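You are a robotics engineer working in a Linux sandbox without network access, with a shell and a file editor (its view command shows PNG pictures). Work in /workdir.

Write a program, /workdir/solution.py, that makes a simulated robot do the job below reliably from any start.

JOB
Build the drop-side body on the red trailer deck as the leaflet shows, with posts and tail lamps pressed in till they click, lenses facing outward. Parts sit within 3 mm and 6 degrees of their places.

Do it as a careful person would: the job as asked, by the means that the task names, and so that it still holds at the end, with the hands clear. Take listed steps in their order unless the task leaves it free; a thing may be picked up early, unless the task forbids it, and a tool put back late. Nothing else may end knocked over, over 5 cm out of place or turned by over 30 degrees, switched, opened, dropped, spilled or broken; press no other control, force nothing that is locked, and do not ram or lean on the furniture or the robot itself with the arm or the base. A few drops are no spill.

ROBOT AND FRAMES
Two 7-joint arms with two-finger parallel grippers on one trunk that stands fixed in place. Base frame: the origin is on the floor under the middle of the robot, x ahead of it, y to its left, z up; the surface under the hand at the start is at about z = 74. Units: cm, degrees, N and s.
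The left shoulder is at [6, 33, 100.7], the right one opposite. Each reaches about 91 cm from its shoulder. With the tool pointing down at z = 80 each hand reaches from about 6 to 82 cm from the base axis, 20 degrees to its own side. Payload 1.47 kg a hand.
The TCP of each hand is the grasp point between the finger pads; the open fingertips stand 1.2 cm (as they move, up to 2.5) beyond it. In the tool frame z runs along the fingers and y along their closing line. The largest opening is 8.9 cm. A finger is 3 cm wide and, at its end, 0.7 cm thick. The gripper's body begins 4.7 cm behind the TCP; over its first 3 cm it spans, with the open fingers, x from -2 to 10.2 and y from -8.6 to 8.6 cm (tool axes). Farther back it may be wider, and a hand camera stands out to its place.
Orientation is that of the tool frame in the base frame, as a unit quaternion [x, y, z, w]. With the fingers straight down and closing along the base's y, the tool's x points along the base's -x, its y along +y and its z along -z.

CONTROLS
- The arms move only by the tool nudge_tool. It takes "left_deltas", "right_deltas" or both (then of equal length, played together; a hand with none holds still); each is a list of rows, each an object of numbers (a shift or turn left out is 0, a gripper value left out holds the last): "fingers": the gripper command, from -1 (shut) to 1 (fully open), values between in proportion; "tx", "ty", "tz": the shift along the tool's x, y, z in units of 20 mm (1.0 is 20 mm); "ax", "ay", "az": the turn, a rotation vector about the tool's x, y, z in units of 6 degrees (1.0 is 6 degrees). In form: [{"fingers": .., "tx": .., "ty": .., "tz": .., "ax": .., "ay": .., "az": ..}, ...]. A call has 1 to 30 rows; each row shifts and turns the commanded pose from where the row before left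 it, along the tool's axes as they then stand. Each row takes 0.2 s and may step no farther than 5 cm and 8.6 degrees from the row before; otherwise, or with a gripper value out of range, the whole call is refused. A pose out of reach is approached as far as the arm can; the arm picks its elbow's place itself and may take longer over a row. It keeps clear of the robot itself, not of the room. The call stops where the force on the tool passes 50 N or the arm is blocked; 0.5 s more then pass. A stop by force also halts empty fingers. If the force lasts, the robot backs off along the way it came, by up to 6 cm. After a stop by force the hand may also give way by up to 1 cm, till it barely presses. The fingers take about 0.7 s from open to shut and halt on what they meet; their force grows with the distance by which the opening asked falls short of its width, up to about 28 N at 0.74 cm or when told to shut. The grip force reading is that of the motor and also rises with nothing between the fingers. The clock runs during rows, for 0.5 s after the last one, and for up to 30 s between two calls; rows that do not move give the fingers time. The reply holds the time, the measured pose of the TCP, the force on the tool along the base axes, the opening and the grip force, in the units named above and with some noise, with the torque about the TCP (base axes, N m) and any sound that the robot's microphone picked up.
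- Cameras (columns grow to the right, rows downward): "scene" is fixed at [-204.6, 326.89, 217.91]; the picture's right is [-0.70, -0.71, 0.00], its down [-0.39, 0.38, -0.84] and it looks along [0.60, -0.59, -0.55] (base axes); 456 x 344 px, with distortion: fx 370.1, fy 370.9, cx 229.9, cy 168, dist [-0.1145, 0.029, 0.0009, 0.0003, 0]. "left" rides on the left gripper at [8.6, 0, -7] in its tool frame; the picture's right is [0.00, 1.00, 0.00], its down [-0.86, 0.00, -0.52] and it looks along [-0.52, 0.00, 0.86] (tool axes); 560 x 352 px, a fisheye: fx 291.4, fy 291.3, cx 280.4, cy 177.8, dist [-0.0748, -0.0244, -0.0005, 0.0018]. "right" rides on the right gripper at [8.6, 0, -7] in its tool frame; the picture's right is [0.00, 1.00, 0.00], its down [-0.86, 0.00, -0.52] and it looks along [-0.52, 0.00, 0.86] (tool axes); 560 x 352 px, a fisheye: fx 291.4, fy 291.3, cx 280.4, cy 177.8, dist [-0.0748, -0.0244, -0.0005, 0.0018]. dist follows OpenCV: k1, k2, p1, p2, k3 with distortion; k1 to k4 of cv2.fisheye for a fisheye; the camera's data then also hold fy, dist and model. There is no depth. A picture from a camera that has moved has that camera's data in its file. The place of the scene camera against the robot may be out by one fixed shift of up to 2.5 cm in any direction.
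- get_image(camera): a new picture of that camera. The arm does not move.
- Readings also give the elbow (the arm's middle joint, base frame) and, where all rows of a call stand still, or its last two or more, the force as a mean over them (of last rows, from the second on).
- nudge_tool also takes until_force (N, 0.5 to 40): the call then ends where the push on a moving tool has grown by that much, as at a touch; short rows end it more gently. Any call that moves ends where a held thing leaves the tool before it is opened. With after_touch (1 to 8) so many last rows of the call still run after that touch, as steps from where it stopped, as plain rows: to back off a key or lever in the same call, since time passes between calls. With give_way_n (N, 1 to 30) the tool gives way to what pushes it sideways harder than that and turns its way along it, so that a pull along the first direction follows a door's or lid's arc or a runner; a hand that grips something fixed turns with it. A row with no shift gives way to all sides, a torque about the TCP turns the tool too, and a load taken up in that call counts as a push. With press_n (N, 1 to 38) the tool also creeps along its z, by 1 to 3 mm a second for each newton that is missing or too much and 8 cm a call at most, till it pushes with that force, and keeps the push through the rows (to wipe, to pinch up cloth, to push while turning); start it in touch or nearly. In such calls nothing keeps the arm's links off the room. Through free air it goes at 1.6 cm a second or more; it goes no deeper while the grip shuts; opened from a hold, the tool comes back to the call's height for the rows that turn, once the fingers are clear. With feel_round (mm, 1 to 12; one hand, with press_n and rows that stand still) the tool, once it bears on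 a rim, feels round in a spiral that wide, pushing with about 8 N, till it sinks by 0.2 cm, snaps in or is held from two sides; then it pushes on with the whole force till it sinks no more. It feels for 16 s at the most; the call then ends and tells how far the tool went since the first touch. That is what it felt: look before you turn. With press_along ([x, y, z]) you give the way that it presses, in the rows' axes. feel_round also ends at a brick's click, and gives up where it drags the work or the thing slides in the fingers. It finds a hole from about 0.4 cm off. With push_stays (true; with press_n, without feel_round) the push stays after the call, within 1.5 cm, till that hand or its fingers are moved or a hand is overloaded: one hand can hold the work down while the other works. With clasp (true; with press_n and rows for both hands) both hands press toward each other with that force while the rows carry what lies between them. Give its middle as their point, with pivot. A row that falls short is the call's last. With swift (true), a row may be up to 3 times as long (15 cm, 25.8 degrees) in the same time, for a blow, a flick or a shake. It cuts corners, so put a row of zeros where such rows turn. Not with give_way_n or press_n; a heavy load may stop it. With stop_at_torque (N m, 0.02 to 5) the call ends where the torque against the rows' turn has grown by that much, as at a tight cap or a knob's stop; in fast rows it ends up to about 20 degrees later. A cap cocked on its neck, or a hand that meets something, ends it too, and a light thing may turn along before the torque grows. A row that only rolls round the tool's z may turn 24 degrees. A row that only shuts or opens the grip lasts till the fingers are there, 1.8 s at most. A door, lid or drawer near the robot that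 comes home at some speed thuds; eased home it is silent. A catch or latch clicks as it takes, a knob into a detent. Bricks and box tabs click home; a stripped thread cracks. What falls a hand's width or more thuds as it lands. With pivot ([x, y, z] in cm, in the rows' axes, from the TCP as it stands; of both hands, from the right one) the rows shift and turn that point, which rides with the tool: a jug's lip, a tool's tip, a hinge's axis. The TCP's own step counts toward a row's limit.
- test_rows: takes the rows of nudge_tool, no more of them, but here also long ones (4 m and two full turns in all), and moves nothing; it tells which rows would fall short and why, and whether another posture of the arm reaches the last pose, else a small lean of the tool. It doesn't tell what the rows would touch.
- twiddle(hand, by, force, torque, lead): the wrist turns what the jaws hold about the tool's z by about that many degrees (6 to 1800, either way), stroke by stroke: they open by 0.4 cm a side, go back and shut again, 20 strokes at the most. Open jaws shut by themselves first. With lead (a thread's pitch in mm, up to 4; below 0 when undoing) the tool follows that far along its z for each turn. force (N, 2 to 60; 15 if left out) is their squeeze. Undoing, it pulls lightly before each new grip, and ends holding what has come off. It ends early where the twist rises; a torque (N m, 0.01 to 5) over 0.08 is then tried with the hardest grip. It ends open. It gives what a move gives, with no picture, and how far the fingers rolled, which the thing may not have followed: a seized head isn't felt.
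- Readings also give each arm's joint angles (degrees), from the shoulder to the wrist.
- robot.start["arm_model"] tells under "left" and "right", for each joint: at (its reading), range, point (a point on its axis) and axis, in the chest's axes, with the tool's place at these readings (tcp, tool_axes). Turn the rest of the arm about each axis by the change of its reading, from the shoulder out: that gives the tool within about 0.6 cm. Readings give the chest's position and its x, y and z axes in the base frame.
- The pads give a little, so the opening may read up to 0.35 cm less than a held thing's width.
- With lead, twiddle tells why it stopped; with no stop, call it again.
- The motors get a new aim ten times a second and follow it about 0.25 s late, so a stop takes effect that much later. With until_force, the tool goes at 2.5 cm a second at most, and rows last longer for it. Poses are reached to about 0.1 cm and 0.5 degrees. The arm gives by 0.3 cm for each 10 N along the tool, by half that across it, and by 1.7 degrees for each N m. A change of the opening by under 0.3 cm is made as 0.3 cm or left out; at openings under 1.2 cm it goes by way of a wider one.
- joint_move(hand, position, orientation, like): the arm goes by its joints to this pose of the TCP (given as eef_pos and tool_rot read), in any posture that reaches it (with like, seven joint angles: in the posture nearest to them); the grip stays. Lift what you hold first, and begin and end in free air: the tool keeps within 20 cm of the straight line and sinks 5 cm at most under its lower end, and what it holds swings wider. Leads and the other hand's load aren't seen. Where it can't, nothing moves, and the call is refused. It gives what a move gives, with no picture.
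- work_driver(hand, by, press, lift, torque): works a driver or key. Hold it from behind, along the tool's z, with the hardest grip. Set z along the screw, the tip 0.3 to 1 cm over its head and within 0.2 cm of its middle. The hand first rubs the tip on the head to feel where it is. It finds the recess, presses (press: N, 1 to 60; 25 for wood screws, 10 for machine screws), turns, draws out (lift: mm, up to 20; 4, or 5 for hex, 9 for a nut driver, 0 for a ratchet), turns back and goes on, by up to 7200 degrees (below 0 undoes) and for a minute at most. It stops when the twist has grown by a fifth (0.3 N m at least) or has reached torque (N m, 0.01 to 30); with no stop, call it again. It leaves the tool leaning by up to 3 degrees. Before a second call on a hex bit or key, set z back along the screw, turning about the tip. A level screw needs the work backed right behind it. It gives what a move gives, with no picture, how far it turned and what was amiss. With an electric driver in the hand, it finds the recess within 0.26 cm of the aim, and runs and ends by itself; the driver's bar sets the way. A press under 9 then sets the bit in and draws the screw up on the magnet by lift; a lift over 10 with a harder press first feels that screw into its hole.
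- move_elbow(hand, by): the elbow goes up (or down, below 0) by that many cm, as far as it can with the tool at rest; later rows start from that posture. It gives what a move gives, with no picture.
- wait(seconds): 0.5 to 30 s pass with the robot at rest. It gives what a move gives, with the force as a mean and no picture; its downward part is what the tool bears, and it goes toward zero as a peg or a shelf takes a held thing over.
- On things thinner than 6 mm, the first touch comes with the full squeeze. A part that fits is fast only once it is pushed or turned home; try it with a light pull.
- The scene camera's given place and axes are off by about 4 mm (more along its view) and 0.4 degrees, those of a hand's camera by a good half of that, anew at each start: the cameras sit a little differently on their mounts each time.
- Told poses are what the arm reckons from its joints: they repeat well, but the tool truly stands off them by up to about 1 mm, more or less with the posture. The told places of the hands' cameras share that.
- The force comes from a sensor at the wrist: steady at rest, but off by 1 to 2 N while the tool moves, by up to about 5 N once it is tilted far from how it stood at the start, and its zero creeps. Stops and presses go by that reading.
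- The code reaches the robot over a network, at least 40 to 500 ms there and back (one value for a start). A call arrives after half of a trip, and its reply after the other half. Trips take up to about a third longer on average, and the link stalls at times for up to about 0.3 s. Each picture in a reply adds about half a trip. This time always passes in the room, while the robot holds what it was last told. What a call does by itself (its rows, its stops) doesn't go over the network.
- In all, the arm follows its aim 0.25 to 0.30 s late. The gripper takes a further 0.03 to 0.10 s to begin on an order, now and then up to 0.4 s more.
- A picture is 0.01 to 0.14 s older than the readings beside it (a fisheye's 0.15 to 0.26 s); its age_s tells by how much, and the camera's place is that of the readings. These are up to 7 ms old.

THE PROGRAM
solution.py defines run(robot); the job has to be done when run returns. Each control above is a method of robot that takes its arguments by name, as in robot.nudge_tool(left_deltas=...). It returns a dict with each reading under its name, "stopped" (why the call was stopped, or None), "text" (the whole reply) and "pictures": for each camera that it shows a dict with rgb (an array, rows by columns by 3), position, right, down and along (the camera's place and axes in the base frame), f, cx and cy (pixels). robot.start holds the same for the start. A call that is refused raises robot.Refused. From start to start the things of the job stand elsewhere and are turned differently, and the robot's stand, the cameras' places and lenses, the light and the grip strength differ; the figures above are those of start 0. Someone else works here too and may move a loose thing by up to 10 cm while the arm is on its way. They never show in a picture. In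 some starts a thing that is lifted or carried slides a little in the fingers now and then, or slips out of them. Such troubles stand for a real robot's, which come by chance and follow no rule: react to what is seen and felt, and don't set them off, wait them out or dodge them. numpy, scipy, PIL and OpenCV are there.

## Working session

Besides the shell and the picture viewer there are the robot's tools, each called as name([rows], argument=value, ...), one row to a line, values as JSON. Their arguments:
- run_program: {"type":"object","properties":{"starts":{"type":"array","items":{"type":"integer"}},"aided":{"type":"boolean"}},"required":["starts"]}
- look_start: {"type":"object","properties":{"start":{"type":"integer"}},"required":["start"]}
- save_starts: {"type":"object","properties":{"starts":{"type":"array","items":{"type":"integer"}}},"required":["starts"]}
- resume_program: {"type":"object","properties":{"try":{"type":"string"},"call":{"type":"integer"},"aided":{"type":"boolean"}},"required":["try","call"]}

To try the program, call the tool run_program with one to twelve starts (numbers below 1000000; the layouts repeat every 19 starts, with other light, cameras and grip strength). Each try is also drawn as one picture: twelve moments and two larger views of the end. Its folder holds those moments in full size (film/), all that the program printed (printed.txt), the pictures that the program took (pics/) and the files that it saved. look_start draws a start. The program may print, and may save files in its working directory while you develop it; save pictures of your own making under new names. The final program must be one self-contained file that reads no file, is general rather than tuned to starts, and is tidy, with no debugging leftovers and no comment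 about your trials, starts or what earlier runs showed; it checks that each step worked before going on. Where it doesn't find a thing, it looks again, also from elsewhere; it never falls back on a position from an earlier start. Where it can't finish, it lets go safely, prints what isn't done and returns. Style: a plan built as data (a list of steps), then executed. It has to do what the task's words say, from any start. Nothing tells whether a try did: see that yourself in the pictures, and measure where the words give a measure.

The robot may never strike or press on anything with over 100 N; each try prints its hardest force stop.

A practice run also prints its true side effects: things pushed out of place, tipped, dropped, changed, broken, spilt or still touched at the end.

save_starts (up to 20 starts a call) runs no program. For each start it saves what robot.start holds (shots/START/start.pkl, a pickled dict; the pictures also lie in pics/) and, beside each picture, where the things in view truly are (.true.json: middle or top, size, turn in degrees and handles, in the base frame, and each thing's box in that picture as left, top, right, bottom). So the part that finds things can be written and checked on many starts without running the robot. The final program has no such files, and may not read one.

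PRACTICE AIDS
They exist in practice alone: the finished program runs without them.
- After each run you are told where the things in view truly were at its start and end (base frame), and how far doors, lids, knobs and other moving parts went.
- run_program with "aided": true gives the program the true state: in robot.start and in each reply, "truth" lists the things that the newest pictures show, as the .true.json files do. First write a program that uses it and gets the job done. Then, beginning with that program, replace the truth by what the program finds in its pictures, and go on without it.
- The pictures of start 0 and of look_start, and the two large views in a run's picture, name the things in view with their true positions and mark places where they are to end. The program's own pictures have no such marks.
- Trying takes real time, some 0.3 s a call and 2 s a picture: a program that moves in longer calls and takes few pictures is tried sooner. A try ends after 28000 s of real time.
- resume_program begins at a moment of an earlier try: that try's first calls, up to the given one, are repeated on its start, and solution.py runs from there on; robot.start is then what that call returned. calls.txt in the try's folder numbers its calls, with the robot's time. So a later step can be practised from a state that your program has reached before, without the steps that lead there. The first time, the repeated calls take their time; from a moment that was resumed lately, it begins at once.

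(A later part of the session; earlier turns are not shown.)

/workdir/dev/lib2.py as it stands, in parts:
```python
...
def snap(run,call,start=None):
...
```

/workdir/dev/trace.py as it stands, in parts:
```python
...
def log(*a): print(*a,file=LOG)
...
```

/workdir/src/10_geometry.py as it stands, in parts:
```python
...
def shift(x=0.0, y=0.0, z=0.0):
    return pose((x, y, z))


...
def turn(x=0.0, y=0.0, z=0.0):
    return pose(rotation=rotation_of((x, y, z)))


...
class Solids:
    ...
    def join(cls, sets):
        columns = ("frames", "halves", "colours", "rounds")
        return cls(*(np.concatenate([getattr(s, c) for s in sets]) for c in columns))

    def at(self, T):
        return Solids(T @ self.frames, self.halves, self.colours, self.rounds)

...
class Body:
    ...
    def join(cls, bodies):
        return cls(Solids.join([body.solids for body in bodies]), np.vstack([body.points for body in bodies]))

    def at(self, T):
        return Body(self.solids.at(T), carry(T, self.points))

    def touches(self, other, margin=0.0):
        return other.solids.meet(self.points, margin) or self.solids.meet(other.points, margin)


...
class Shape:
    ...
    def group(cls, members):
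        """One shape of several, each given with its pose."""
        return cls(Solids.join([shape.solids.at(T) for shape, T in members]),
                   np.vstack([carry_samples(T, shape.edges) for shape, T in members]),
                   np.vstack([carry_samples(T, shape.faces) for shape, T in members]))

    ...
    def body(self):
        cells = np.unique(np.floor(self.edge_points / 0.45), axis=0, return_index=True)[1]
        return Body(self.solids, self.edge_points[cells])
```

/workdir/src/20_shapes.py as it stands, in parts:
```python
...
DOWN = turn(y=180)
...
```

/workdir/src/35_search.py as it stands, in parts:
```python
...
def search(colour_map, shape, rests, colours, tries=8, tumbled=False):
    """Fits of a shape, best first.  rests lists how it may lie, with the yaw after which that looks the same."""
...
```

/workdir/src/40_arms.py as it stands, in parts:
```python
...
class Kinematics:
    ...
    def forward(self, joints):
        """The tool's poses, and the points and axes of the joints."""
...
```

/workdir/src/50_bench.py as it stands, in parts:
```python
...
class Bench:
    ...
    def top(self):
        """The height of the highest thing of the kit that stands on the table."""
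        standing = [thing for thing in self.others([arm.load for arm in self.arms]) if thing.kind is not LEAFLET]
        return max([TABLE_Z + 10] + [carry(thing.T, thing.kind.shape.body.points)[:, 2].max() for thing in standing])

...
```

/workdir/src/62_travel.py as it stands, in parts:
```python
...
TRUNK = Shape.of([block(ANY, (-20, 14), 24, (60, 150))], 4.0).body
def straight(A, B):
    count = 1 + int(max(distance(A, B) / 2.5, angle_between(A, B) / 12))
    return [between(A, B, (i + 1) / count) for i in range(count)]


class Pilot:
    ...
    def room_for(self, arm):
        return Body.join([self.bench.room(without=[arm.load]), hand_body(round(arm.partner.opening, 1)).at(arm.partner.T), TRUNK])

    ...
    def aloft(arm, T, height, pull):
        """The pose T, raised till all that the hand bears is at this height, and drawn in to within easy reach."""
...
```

```bash
cd /workdir; awk '/TAKE headboard right/{p=1} p' runs/023_start30/log.txt | cut -c1-170 | grep -v swing | head -110
```

```text
TAKE headboard right lean 47 at [57.09 3.26 87.66] real 921
   #361 t842 r fing2.1 [27.01 -39.99 108.05] e [0.01 0.01 0.05] 0.3 F [ 0. -1. -0.] w2.00  
   #363 look r 066
  fit headboard [-0.08 0.07 0.00 -0.24 0.01 0.18] 0.38 70
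  fit load [-0.00 -0.00 -0.03 -0.02 0.06 -0.00] 0.00 0
  fit headboard [-0.08 0.03 0.00 -0.10 0.01 -0.14] 0.40 77
   #364 t850 r slide u7 [55.14 -2.56 92.56] e [-0.02 0.03 0.06] 0.2 F [ 2. -0. -0.] w2.00  
   #365 t851 r fing0.0 [55.13 -2.54 92.58] e [-0.03 0.05 0.08] 0.3 F [1. 1. 1.] w0.40  
   #366 t853 l fing8.0 [60.81 2.49 91.39] e [-0.01 -0.03 -0.05] 0.3 F [-1.  1.  0.] w8.00  
   #367 t855 l slide [58.02 5.87 98.01] e [-0.03 0.01 -0.07] 0.4 F [-1.  1.  0.] w8.00  
SEAT headboard right lean 0 at [56.01 14.09 78.53] real 939
   #369 t858 r slide [55.14 -2.59 93.34] e [-0.02 0.00 0.02] 0.2 F [ 2. -0. -1.] w0.36  
   #371 t862 r slide u7 [53.56 13.66 92.96] e [0.01 -0.01 -0.00] 0.1 F [ 0. -1. -1.] w0.36  
   #372 look r 067
  fit load [-0.10 -0.01 0.48 0.10 -1.28 0.02] 0.00 0
  fit deck [-0.01 0.29 0.00 0.00 -0.00 0.08] 0.77 762
   #373 t864 r slide [53.61 13.97 92.95] e [-0.02 0.01 0.01] 0.2 F [ 1. -1. -0.] w0.36  
   #374 t866 r slide u5 [53.55 14.04 91.83] e [-0.08 0.08 5.99] 0.1 F [-1. -1.  0.] w0.36 stopped in row 6 (right): UF 
   #375 t875 r slide p8 [52.97 14.08 87.32] e [-0.66 0.12 -4.52] 9.3 F [-0. -0.  0.] w0.36 stopped in row 4 (right): it sank and bears again, or is held from two sides; c
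  inserted False [-0.66 0.12 0.88]
   #376 t877 r slide [52.98 14.11 93.43] e [0.01 0.03 -0.01] 0.2 F [ 0. -0. -1.] w0.36  
   #377 t878 r slide u7 [53.63 13.95 93.40] e [0.00 -0.01 -0.04] 0.0 F [ 0. -0. -1.] w0.36  
   #378 look r 068
  fit load [0.04 -0.01 -0.05 -0.11 2.82 -0.04] 0.00 0
  fit deck [0.03 0.03 0.01 -0.01 -0.00 -0.05] 0.74 721
   #379 t881 r slide [53.63 13.96 92.82] e [-0.01 -0.02 -0.08] 0.4 F [ 0. -0. -1.] w0.36  
   #380 t884 r slide u5 [53.65 14.03 90.20] e [0.01 0.05 4.40] 0.2 F [-0. -0. -1.] w0.40 stopped in row 12 (right): UF 
   #381 t888 r slide p8 [53.51 14.05 87.81] e [-0.13 0.07 -2.38] 2.3 F [ 0. -1. -0.] w0.56 stopped in row 4 (right): it sank and bears again, or is held from two sides; c
  inserted True [-0.13 0.07 1.41]
   #382 t889 r fing2.1 [53.51 14.05 87.80] e [0.00 0.00 -0.01] 0.1 F [ 0. -0. -0.] w2.08  
   #383 t891 r slide [51.52 14.07 95.83] e [0.07 0.03 0.02] 0.0 F [ 1. -0. -1.] w2.08  
   #384 look r 069
  fit deck [0.03 0.00 -0.02 -0.00 -0.01 -0.01] 0.70 801
  fit headboard [0.00 0.21 0.00 1.68 -0.19 -0.62] 0.92 74
  misfit 0.21 1.8
DRAG panel comb left lean 0 at [78.29 34.57 73.87] real 985
   #386 t896 l fing2.4 [26.98 39.97 107.95] e [-0.02 -0.03 -0.05] 0.2 F [-1.  0.  0.] w2.40  
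   #388 t902 l slide u7 [62.42 42.77 85.77] e [-0.01 -0.01 0.00] 0.2 F [-1.  1.  0.] w2.40  
   #389 look l 070
  fit panel comb [0.06 0.10 0.01 -0.00 -0.00 0.06] 0.78 216
   #390 t907 l slide u7 [64.55 42.87 77.95] e [0.06 -0.00 0.17] 0.1 F [-2.  0.  4.] w2.40  
   #391 t908 l fing0.0 [64.51 42.90 77.92] e [0.02 0.03 0.14] 0.2 F [-1.  0.  3.] w1.52  
   #392 t912 l slide u12 [72.39 43.00 77.89] e [-0.10 0.13 0.11] 0.3 F [-5.  0.  5.] w1.52  
   #393 t914 l fing2.4 [72.38 43.01 77.86] e [-0.11 0.14 0.08] 0.3 F [-1.  0.  0.] w2.36  
   #394 t916 l slide [70.46 42.92 85.70] e [-0.02 0.04 -0.08] 0.3 F [-1.  0. -0.] w2.36  
== resume at 394
TAKE roof bow right lean 0 at [45.81 -35.15 75.00] real 1003
   #395 t918 l slide [70.45 42.92 90.91] e [-0.03 0.04 -0.02] 0.3 F [-1.  1.  0.] w2.36  
   #397 t922 r fing2.6 [27.01 -39.99 107.99] e [0.01 0.01 -0.01] 0.3 F [ 0. -0. -1.] w2.60  
   #399 look r 071
  fit bow rack [0.05 -0.01 -0.02 0.01 0.01 0.37] 0.78 441
  fit roof bow [0.02 -0.01 0.02 -0.08 -0.12 0.00] 0.89 104
   #400 t930 r slide u7 [45.86 -35.11 83.35] e [-0.01 0.04 0.04] 0.3 F [ 0. -0. -0.] w2.60  
   #401 t931 r fing0.0 [45.88 -35.15 83.39] e [0.01 -0.00 0.08] 0.1 F [ 0. -0. -0.] w1.00  
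   #402 t932 r slide [45.86 -35.14 86.35] e [-0.01 0.01 0.04] 0.1 F [ 1. -0. -1.] w1.00  
SEAT roof bow right lean 0 at [58.80 -1.35 83.73] real 1017
   #403 t934 r slide [45.81 -35.14 96.81] e [-0.06 0.01 0.06] 0.2 F [ 1. -0. -1.] w1.00  
   #405 t938 r slide u7 [58.84 -1.37 95.04] e [0.05 -0.03 0.01] 0.3 F [ 0. -0. -0.] w1.00  
   #406 look r 072
  fit load [0.00 -0.00 -0.00 0.00 0.08 -0.01] 0.00 0
  fit deck [-0.05 -0.04 -0.03 0.00 -0.02 0.05] 0.66 1046
   #407 t940 r slide [58.69 -1.36 94.50] e [-0.05 0.02 -0.00] 0.4 F [ 0. -0. -1.] w1.00  
   #408 t943 r slide u5 [58.75 -1.41 92.21] e [0.01 -0.03 0.71] 0.3 F [ 0. -1.  0.] w1.00 stopped in row 10 (right): UF 
  inserted True [0.01 -0.03 0.11]
   #409 t944 r fing2.6 [58.75 -1.41 92.20] e [0.01 -0.03 -0.01] 0.3 F [ 0. -0. -1.] w2.64  
   #410 t946 r slide [56.74 -1.37 100.19] e [0.01 0.01 -0.02] 0.1 F [ 0. -0. -1.] w2.64  
   #411 look r 073
  fit deck [0.05 0.06 0.01 -0.06 -0.02 0.05] 0.76 1003
  fit roof bow [0.00 0.02 0.15 -0.12 -0.32 -0.15] 0.93 92
  misfit 0.15 0.4
== resume at 411
TAKE roof bow right lean 0 at [49.84 -35.61 74.98] real 1039
   #413 t954 r slide u7 [47.83 -35.61 91.28] e [-0.01 0.01 -0.02] 0.2 F [ 0. -0. -0.] w2.64  
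   #414 look r 074
  fit bow rack [-0.06 -0.03 -0.02 -0.00 -0.01 -0.22] 0.88 293
  fit roof bow [-0.01 -0.01 0.01 -0.19 0.15 -0.02] 0.96 105
   #415 t958 r slide u7 [49.82 -35.61 83.32] e [0.05 0.03 0.03] 0.4 F [ 0. -0. -0.] w2.64  
   #416 t959 r fing0.0 [49.82 -35.61 83.33] e [0.05 0.03 0.04] 0.4 F [ 0. -0. -0.] w1.00  
   #417 t961 r slide [49.77 -35.59 86.30] e [-0.00 0.05 0.01] 0.4 F [-0. -0. -1.] w1.00  
SEAT roof bow right lean 0 at [61.59 -17.08 83.74] real 1050
   #418 t963 r slide [49.73 -35.70 103.14] e [-0.04 -0.06 -0.00] 0.4 F [ 0. -0. -1.] w1.00  
   #420 t970 r slide u7 [61.61 -17.05 94.96] e [0.00 0.01 -0.04] 0.3 F [ 0. -0. -1.] w1.00  
   #421 look r 075
  fit load [0.00 -0.00 0.01 -0.01 -0.08 0.00] 0.00 0
  fit deck [-0.05 -0.13 -0.02 -0.02 0.00 -0.13] 0.72 712
   #422 t972 r slide [61.54 -17.15 94.49] e [-0.01 0.04 -0.00] 0.2 F [ 0. -0. -0.] w1.00  
   #423 t974 r slide u5 [61.61 -17.18 92.14] e [0.06 0.01 0.65] 0.3 F [ 0. -0.  0.] w1.00 stopped in row 10 (right): UF 
  inserted True [0.06 0.01 0.05]
   #424 t976 r fing2.6 [61.60 -17.18 92.14] e [0.05 0.01 0.00] 0.3 F [ 0. -1. -0.] w2.64  
   #425 t978 r slide [59.55 -17.16 100.10] e [0.04 0.03 -0.04] 0.3 F [ 0. -0. -1.] w2.64  
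   #426 look r 076
  fit deck [-0.02 0.06 -0.02 -0.03 -0.00 -0.05] 0.72 742
  fit roof bow [-0.02 0.02 0.09 0.09 0.46 -0.08] 0.95 50
  misfit 0.09 0.5
== resume at 426
TAKE roof bow right lean 0 at [53.75 -36.11 74.96] real 1072
   #428 t985 r slide u7 [51.32 -40.09 90.95] e [0.04 -0.00 -0.04] 0.1 F [ 0. -0. -0.] w2.64  
   #429 look r 077
  fit bow rack [0.01 0.00 -0.00 -0.00 -0.01 0.04] 0.89 155
  fit roof bow [-0.05 -0.00 0.00 -0.12 0.10 -0.04] 0.99 99
   #430 t989 r slide u7 [53.27 -40.12 82.97] e [-0.02 0.00 -0.03] 0.2 F [ 0. -1. -0.] w2.64  
   #431 t991 r fing0.0 [53.29 -40.13 83.00] e [0.00 -0.01 0.00] 0.2 F [ 0. -1. -0.] w1.00  
   #432 t992 r slide [53.28 -40.15 86.03] e [-0.01 -0.03 0.03] 0.2 F [-0. -0. -1.] w1.00  
SEAT roof bow right lean 0 at [56.06 14.38 83.62] real 1084
   #433 t994 r slide [53.30 -40.07 102.78] e [0.01 0.05 0.02] 0.2 F [ 0. -1. -1.] w1.00  
   #435 t1002 r slide u7 [52.16 13.73 94.64] e [0.07 0.02 0.09] 0.6 F [ 2. -0.  0.] w1.00  
   #436 look r 078
  fit load [0.00 -0.00 0.01 0.00 -0.10 0.02] 0.00 0
  fit deck [-0.05 0.05 0.03 -0.02 0.01 0.18] 0.78 653
   #437 t1004 r slide [52.13 13.78 94.27] e [0.09 0.03 0.17] 0.8 F [2. 0. 1.] w1.00  
```

```bash
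cd /workdir/dev; export OMP_NUM_THREADS=1; cat y18.py; python y18.py 023_start30 2 2 067:head 068:head 069:head 078:head
```

```text
from lib2 import *
KINDS={k.name:k for k in (DECK,COMB,POST_BLOCK,BOW_RACK,POLE_REST,LEAFLET,TOOLBOX,LAMP,EXTINGUISHER,LAMP_BLOCK,POST,BOW,POLE,SIDE_PANEL,TAILGATE,HEADBOARD)}
# y18.py run zoom cols id:kind ...
run=glob.glob('/workdir/runs/'+sys.argv[1]+'*')[0]; ims=[]
for a in sys.argv[4:]:
    i,*ks=a.split(':'); v=ldv(f'{run}/v_{int(i):03d}.pkl'); marks=[]
    for k in ks:
        T=min([(T,n) for n,T,p in v.things if k in n],key=lambda e:np.linalg.norm(carry(e[0],KINDS[e[1]].shape.centre)-v.tool[:3,3])+(50 if e[1]!=k and any(n==k for n,_,_ in v.things) else 0))
        o=Solids.join([TABLE,v.fingers]+[KINDS[n].shape.solids.at(t) for n,t,p in v.things if t is not T[0]]); marks+=edge_marks(v,KINDS[T[1]].shape,T[0],o)
    ims.append(show(v,(40,0,520,352),float(sys.argv[2]),marks=marks))
tile(ims,int(sys.argv[3]))
```

View /workdir/v/a.png

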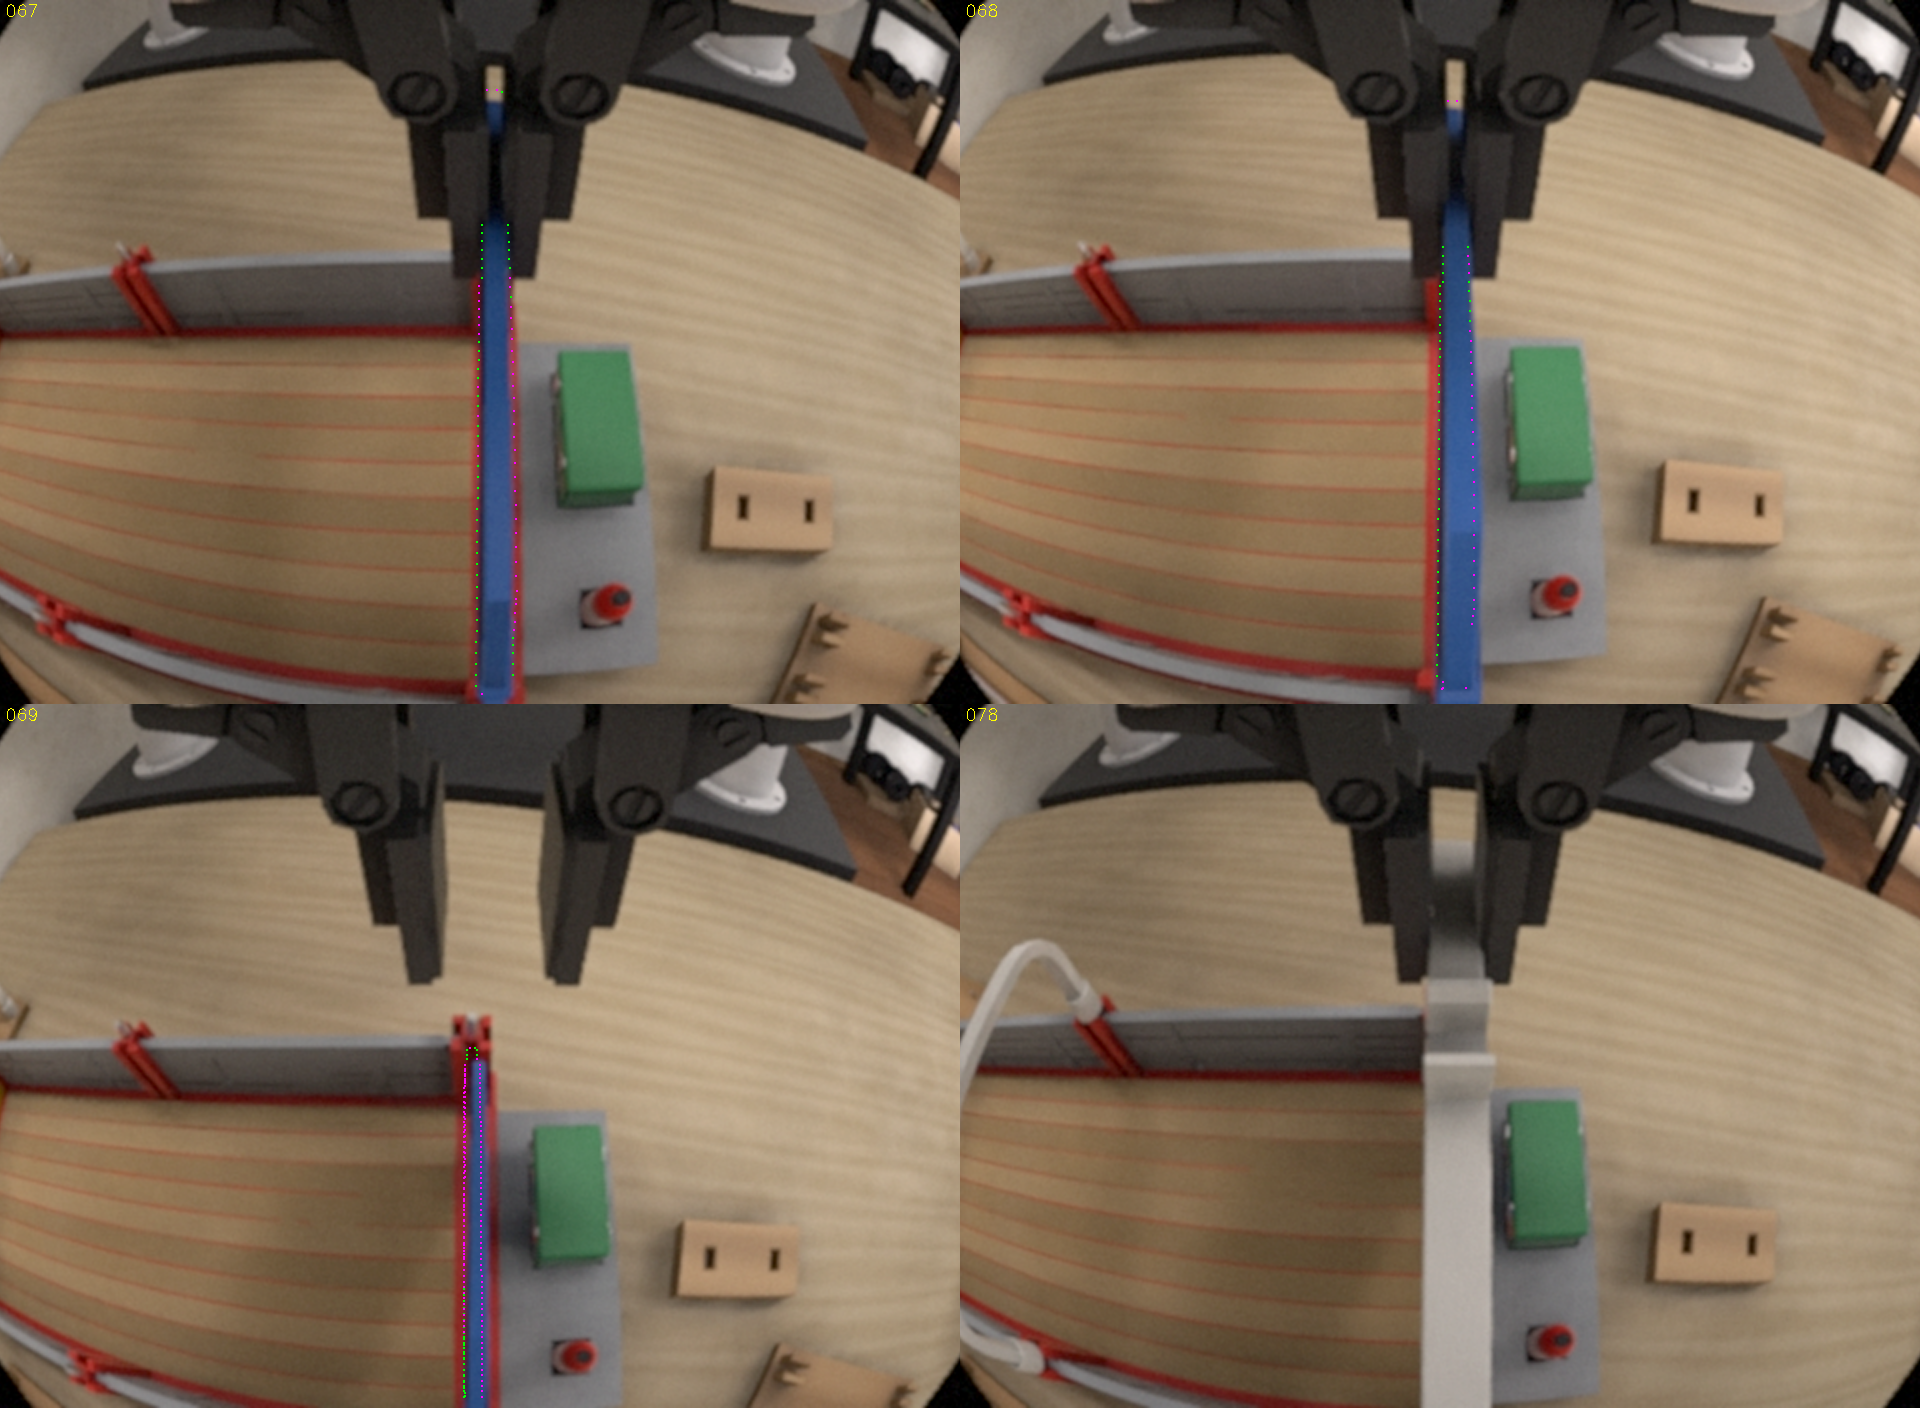

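```bash
cd /workdir/dev; export OMP_NUM_THREADS=1; python y18.py 023_start30 1.5 2 064:head 065:head 066:head 088:head; grep -n -E "look|TAKE|SEAT|misfit|TROUBLE|FIND|FOUND|search" ../runs/023_start30/log.txt | awk -F: '$1>640' | cut -c1-110 | grep -v -E "look" | tail -32
```

```text
645:  misfit 0.09 0.5
647:TAKE roof bow right lean 0 at [53.75 -36.11 74.96] real 1072
656:SEAT roof bow right lean 0 at [56.06 14.38 83.62] real 1084
681:  misfit 0.13 0.5
683:TAKE ridge pole left lean 20 at [75.15 -4.89 77.40] real 1166
691:  TROUBLE the ridge pole is not in its place
693:  FIND AGAIN ridge pole
704:  search 0.22 0.21 0.21 [75.4 -1.2 77.3]
711:  search 0.37 0.37 0.37 [75.4 -4.9 77.3]
712:  FOUND [75.37 -4.87 77.28] up [-0.01 0.33 -0.94] NoneType truth None
714:TAKE ridge pole left lean 21 at [75.37 -4.87 77.28] real 1210
721:  TROUBLE the ridge pole is not in its place
723:  FIND AGAIN ridge pole
732:  search 0.22 0.21 0.21 [75.3 -0.2 77.3]
737:  search 0.24 0.21 0.19 [75.3 -2.1 77.4]
745:  search 0.32 0.32 0.31 [75.4 -6.2 77.4]
746:  FOUND [75.41 -6.23 77.39] up [0.02 -0.72 -0.69] NoneType truth None
748:TAKE ridge pole right lean 25 at [75.41 -6.23 77.39] real 1278
755:  misfit 0.44 0.3
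765:SEAT ridge pole right lean 20 at [58.76 -1.35 91.08] real 1303
782:  misfit 0.19 0.4
783:  TROUBLE the ridge pole does not sit right
785:TAKE ridge pole left lean 0 at [58.91 -1.13 91.04] real 1324
795:SEAT ridge pole left lean 0 at [58.84 -1.33 91.07] real 1339
810:  misfit 0.07 0.2
```

View /workdir/v/a.png

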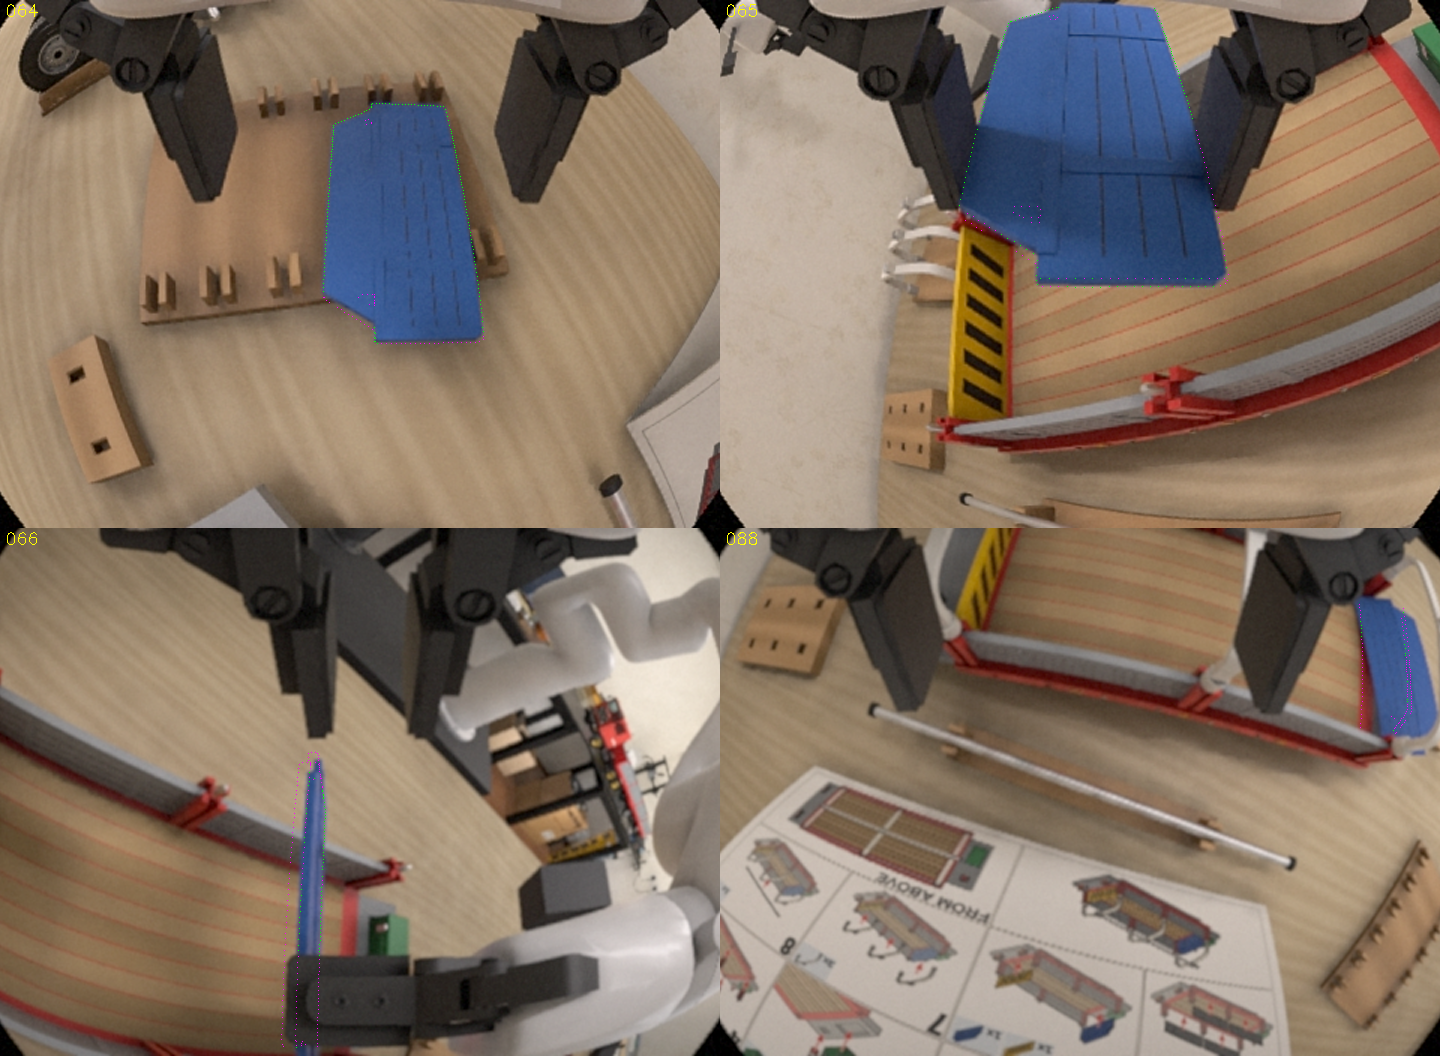

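```bash
cd /workdir/dev; cat > y34.py <<'E'
import glob,re,sys,collections
rows=collections.defaultdict(list)
for run in sorted(sum((glob.glob(f'/workdir/runs/{p}*') for p in sys.argv[1:]),[])):
    cur=None
    for l in open(run+'/log.txt'):
        if re.match(r'[A-Z]{3,} ',l):
            cur=None
            if l.startswith('SEAT'): k=re.match(r'SEAT (.*?) (left|right)',l).group(1); cur=dict(run=run[-11:],ins=[],feel=0,mis=None,fit=None); rows[k].append(cur)
        elif cur is not None:
            if 'FIND AGAIN' in l: cur=None
            elif 'inserted' in l: cur['ins'].append([float(x) for x in re.search(r'\[(.*?)\]',l).group(1).split()])
            elif 'slide p8' in l: cur['feel']+=1
            elif l.startswith('  fit') : cur['last']=l
            elif 'misfit' in l: cur['mis']=[float(x) for x in l.split()[1:]]; cur['fit']=cur['last']
import numpy as np
for k,r in rows.items():
    h=np.array([c['ins'][-1][2] for c in r if c['ins']]); m=np.array([c['mis'] for c in r if c['mis']])
    print(k,len(r),'feel',sum(c['feel']>0 for c in r),'retry',sum(len(c['ins'])>1 for c in r),'h',np.round(np.percentile(h,[0,10,50,90,100]),2),'mis',np.round(np.percentile(m,[50,90,100],axis=0).T,2).tolist() if len(m) else '')
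    if k in('side panel','tailgate','headboard'):
        for c in r:
            if c['feel'] or (c['mis'] and c['mis'][0]>.12) or abs(c['ins'][-1][2])>.3 if c['ins'] else 1: print('    ',c['run'],c['feel'],c['ins'],(c['fit'] or '').strip()[-45:])
E
python y34.py 019 020 023; sed -n 656,682p ../runs/023_start30/log.txt | cut -c1-150 | tail -19
```

```text
tail lamp 24 feel 17 retry 0 h [0.06 0.24 0.31 0.46 0.57] mis 
fire extinguisher 12 feel 2 retry 0 h [-0.01 -0.01  0.08  0.16  0.21] mis [[0.08, 0.1, 0.1], [0.1, 0.32, 0.5]]
toolbox 12 feel 2 retry 0 h [0.   0.04 0.09 0.13 0.36] mis [[0.1, 0.2, 0.22], [0.45, 0.72, 0.9]]
post 69 feel 43 retry 0 h [-0.06  0.09  0.18  0.26  0.5 ] mis 
side panel 51 feel 21 retry 9 h [-0.73 -0.1  -0.    0.33  4.48] mis [[0.06, 0.09, 0.11], [1.3, 1.6, 1.9]]
     /019_start4 1 [[0.15, 0.13, -0.18]] nel [0.03 -0.03 -0.01 1.51 0.21 0.03] 0.80 86
     /019_start6 1 [[0.08, 0.25, -0.08]] el [0.00 0.06 -0.02 1.42 -0.07 -0.49] 0.77 97
     /019_start6 5 [[-0.05, 0.16, 0.42], [-1.16, -0.0, 0.17]] l [-0.01 -0.06 0.00 -0.82 0.01 -0.27] 0.35 71
     /019_start8 5 [[0.14, 0.19, 0.43], [0.38, 0.35, -0.12]] 
     /019_start8 4 [[0.15, -0.1, 4.66], [-0.13, 0.36, 4.56], [0.13, 0.16, 4.48]] 
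     /019_start8 4 [[0.01, 0.33, 4.43], [-0.08, -0.1, 4.39], [-0.25, -0.51, 0.08]] 
     /019_start8 10 [[0.57, 0.14, 2.79], [1.03, -1.57, 1.23], [-1.0, -0.8, 0.03]] 
     /019_start8 1 [[0.31, 0.08, 0.16]] el [0.05 0.02 0.04 -0.03 -0.13 -0.01] 0.97 90
     /019_start8 7 [[0.47, 0.08, 3.11], [0.25, 0.14, 2.1], [-0.75, -0.03, 2.0]] 
     /019_start8 7 [[-0.28, 0.94, 2.16], [-0.79, 1.47, 1.97], [-0.05, -0.23, 1.63]] 
     /019_start8 11 [[-0.36, -0.75, 1.21], [0.2, 0.0, 1.27], [-0.46, -1.02, -0.73]] 
     /019_start8 11 [[0.51, 0.1, 3.54], [1.54, 1.23, 2.1], [-0.84, -0.11, 1.9]] 
     /019_start8 4 [[-0.63, -1.18, -0.26]] 
     /020_start1 1 [[-0.09, 0.11, 0.21]] l [0.00 -0.03 -0.01 0.67 -0.04 -0.21] 0.71 64
     /020_start1 0 [] 
     /020_start1 1 [[-0.09, 0.11, -0.0]] nel [0.01 0.02 0.02 0.93 -0.12 -0.08] 0.70 67
     /020_start2 0 [] 
     /020_start2 0 [[0.05, -0.02, 0.37]] l [-0.01 -0.02 -0.02 -1.47 0.05 0.16] 0.95 61
     /020_start2 0 [] 
     023_start24 1 [[-0.06, 0.15, 0.07]] nel [0.03 -0.02 0.01 0.01 0.05 -0.01] 0.99 95
     023_start24 1 [[-0.18, -0.0, 0.0]] el [0.01 -0.01 0.04 0.02 -0.13 -0.13] 0.98 97
     023_start24 1 [[-0.14, 0.06, -0.09]] nel [0.00 -0.00 0.02 0.00 -0.10 0.36] 0.95 87
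     023_start29 0 [[0.02, -0.09, 0.31]] nel [0.00 0.10 0.00 1.02 -0.03 -0.09] 0.65 60
     023_start30 1 [[-0.16, 0.09, -0.05]] anel [0.01 0.05 0.01 0.86 0.10 -0.05] 0.59 50
     023_start30 1 [[-0.03, 0.04, 0.09]] nel [-0.01 0.03 -0.02 1.41 0.07 0.05] 0.76 85
     023_start30 1 [[0.03, 0.14, -0.04]] el [-0.01 0.10 -0.02 0.98 0.11 -0.10] 0.68 65
tailgate 10 feel 2 retry 0 h [-0.17 -0.13 -0.04  0.35  0.48] mis [[0.06, 0.07, 0.09], [0.4, 1.11, 1.2]]
     /019_start6 0 [[0.03, 0.02, 0.34]] e [0.01 -0.02 0.01 -0.01 0.11 -0.01] 0.91 115
     /020_start1 1 [[0.34, -0.07, 0.3]] e [-0.01 -0.03 0.02 -0.34 -0.09 0.07] 0.79 66
     023_start24 1 [[-0.06, -0.2, -0.17]]  [0.01 -0.02 -0.03 -0.47 -0.16 -0.14] 0.64 99
     023_start30 0 [[-0.06, 0.02, 0.48]] e [-0.01 -0.00 0.06 -0.15 0.10 0.22] 0.95 153
headboard 10 feel 2 retry 1 h [-0.18 -0.17 -0.09  0.23  1.41] mis [[0.05, 0.11, 0.21], [0.5, 1.48, 1.8]]
     /019_start6 1 [[-0.24, 0.01, -0.18]] rd [-0.05 -0.01 -0.01 0.00 0.04 0.23] 0.98 88
     023_start30 0 [] 
     023_start30 2 [[-0.66, 0.12, 0.88], [-0.13, 0.07, 1.41]] ard [0.00 0.21 0.00 1.68 -0.19 -0.62] 0.92 74
roof bow 30 feel 2 retry 1 h [-0.25 -0.03  0.06  0.11  0.22] mis [[0.08, 0.13, 0.18], [0.5, 0.84, 1.2]]
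ridge pole 16 feel 0 retry 0 h [-0.6  -0.34 -0.    0.1   0.13] mis [[0.11, 0.23, 0.28], [0.3, 0.37, 0.4]]
   #438 t1006 r slide u5 [52.13 13.81 93.20] e [0.09 0.06 2.10] 0.8 F [ 2. -1.  1.] w1.00 stopped in row 6 (right): UF 
   #439 t1023 r slide p8 [52.46 13.28 92.90] e [0.42 -0.47 -0.30] 1.8 F [4. 1. 7.] w1.00  
  inserted False [0.42 -0.47 1.20]
   #440 t1024 r slide [52.26 13.20 93.87] e [-0.20 -0.08 -0.73] 0.7 F [ 0. -1. -1.] w1.00  
   #441 t1025 r slide u7 [52.00 13.74 94.69] e [-0.04 -0.01 0.09] 0.2 F [ 0. -1. -1.] w1.00  
   #442 look r 079
  fit load [0.01 -0.00 -0.00 0.02 3.13 -0.09] 0.00 0
  fit deck [-0.03 0.00 0.01 -0.01 -0.00 0.02] 0.69 692
   #443 t1027 r slide [51.94 13.79 94.18] e [-0.07 0.05 0.08] 0.4 F [ 0. -0. -1.] w1.00  
   #444 t1030 r slide u5 [51.97 13.81 92.71] e [-0.04 0.07 1.61] 0.4 F [ 0. -1. -0.] w1.00 stopped in row 8 (right): UF 
   #445 t1033 r slide p8 [52.10 13.74 91.60] e [0.09 -0.00 -1.11] 0.8 F [ 1. -1. -0.] w1.00 stopped in row 4 (right): it sank and bears again, or is h
  inserted True [0.09 -0.00 -0.10]
   #446 t1034 r fing2.6 [52.10 13.75 91.59] e [0.00 0.01 -0.01] 0.0 F [ 0. -1. -0.] w2.56  
   #447 t1036 r slide [50.31 13.88 99.52] e [-0.00 0.02 -0.07] 0.0 F [ 0. -0. -1.] w2.56  
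   #448 look r 080
  fit deck [0.06 -0.03 0.00 -0.00 0.00 -0.16] 0.65 614
  fit roof bow [-0.03 0.01 0.13 0.04 0.45 -0.02] 0.83 83
  misfit 0.13 0.5
== resume at 448
```

```bash
cd /workdir/dev; export OMP_NUM_THREADS=1; cat > y35.py <<'E'
from lib2 import *
B=snap('023_start26',60); arm=B.bench.arms[1]; arm.opening=5.0; P=B.pilot
print(arm.aim.round(2), arm.joints); spot = shift(27, 40 * arm.side, 108) @ turn(z=180) @ DOWN
room=P.room_for(arm); body=arm.body
print(body.at(arm.aim).touches(TRUNK), body.at(arm.aim).touches(B.bench.room()), body.at(arm.aim).points.min(0))
for pull, rise in sorted(itertools.product((0, 8, 16, 28), (3, 8, 15)), key=sum):
    (first, here, _), (last, there, reached) = (P.aloft(arm, T, B.bench.top() + rise, pull) for T in (arm.aim, spot))
    swing = arm.kinematics.forward(np.linspace(here, there, 3 + int(abs(there - here).max() / 8)))[0]
    print(pull,rise,first[:3,3],reached,''.join('x' if body.at(T).touches(room, 1.5) else '.' for T in swing[1:]),''.join('x' if body.at(T).touches(room) else '.' for T in straight(arm.aim, first)),''.join('x' if body.at(T).touches(room) else '.' for T in straight(spot,last)))
E
python y35.py; sed -n 683,712p ../runs/023_start30/log.txt | grep -v -E "swing|slide" | cut -c1-120;  sed -n 714,722p ../runs/023_start30/log.txt | grep -v -E "swing|slide" | cut -c1-120
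```

```text
[[-1.   -0.06  0.   23.45]
 [-0.06  1.    0.   -1.45]
 [-0.    0.   -1.   89.87]
 [ 0.    0.    0.    1.  ]] [  61.16  -15.9     0.    145.4    -0.29   50.35 -122.16]
True False [11.74 -9.   87.53]
0 3 [23.45 -1.45 89.87] True x............. x .
0 8 [23.45 -1.45 94.34] True x............. xx .
8 3 [29.11 -7.11 89.87] True .................. x... ....
0 15 [ 23.45  -1.45 101.34] True x............. xxxxx .
8 8 [29.11 -7.11 94.34] True .................. x... ....
16 3 [ 34.77 -12.77  89.87] True ..................... x...... .......
8 15 [ 29.11  -7.11 101.34] True .................. xx.... ....
16 8 [ 34.77 -12.77  94.34] True ..................... x...... .......
16 15 [ 34.77 -12.77 101.34] True ..................... x....... .......
28 3 [ 43.25 -21.25  89.87] True ........................ x........... ..........
28 8 [ 43.25 -21.25  94.34] True ........................ x........... ..........
28 15 [ 43.25 -21.25 101.34] True ........................ x............ ..........
TAKE ridge pole left lean 20 at [75.15 -4.89 77.40] real 1166
   #452 t1047 l fing8.9 [71.68 -4.79 91.76] e [0.02 -0.07 0.01] 0.2 F [-1.  1.  0.] w8.88  
   #453 look l 081
  fit pole rest [0.19 -0.03 -0.00 0.00 0.00 -0.24] 0.60 257
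  fit ridge pole [-0.08 -0.11 -0.01 0.00 0.04 0.14] 0.51 146
  TROUBLE the ridge pole is not in its place
== resume at 453
  FIND AGAIN ridge pole
   #458 t1058 r fing8.9 [71.69 -5.94 97.45] e [0.01 -0.06 -0.06] 0.1 F [ 1.  0. -0.] w8.88  
   #459 look r 082
   #461 look r 083
   #463 look r 084
  search 0.22 0.21 0.21 [75.4 -1.2 77.3]
   #466 look r 085
   #469 look r 086
  search 0.37 0.37 0.37 [75.4 -4.9 77.3]
  FOUND [75.37 -4.87 77.28] up [-0.01 0.33 -0.94] NoneType truth None
TAKE ridge pole left lean 21 at [75.37 -4.87 77.28] real 1210
   #473 look l 087
  fit ridge pole [0.10 -0.22 -0.00 -0.00 -0.00 0.01] 0.52 146
  fit ridge pole [0.03 -0.01 0.01 -0.00 0.02 -0.03] 0.53 144
  TROUBLE the ridge pole is not in its place
== resume at 473
```

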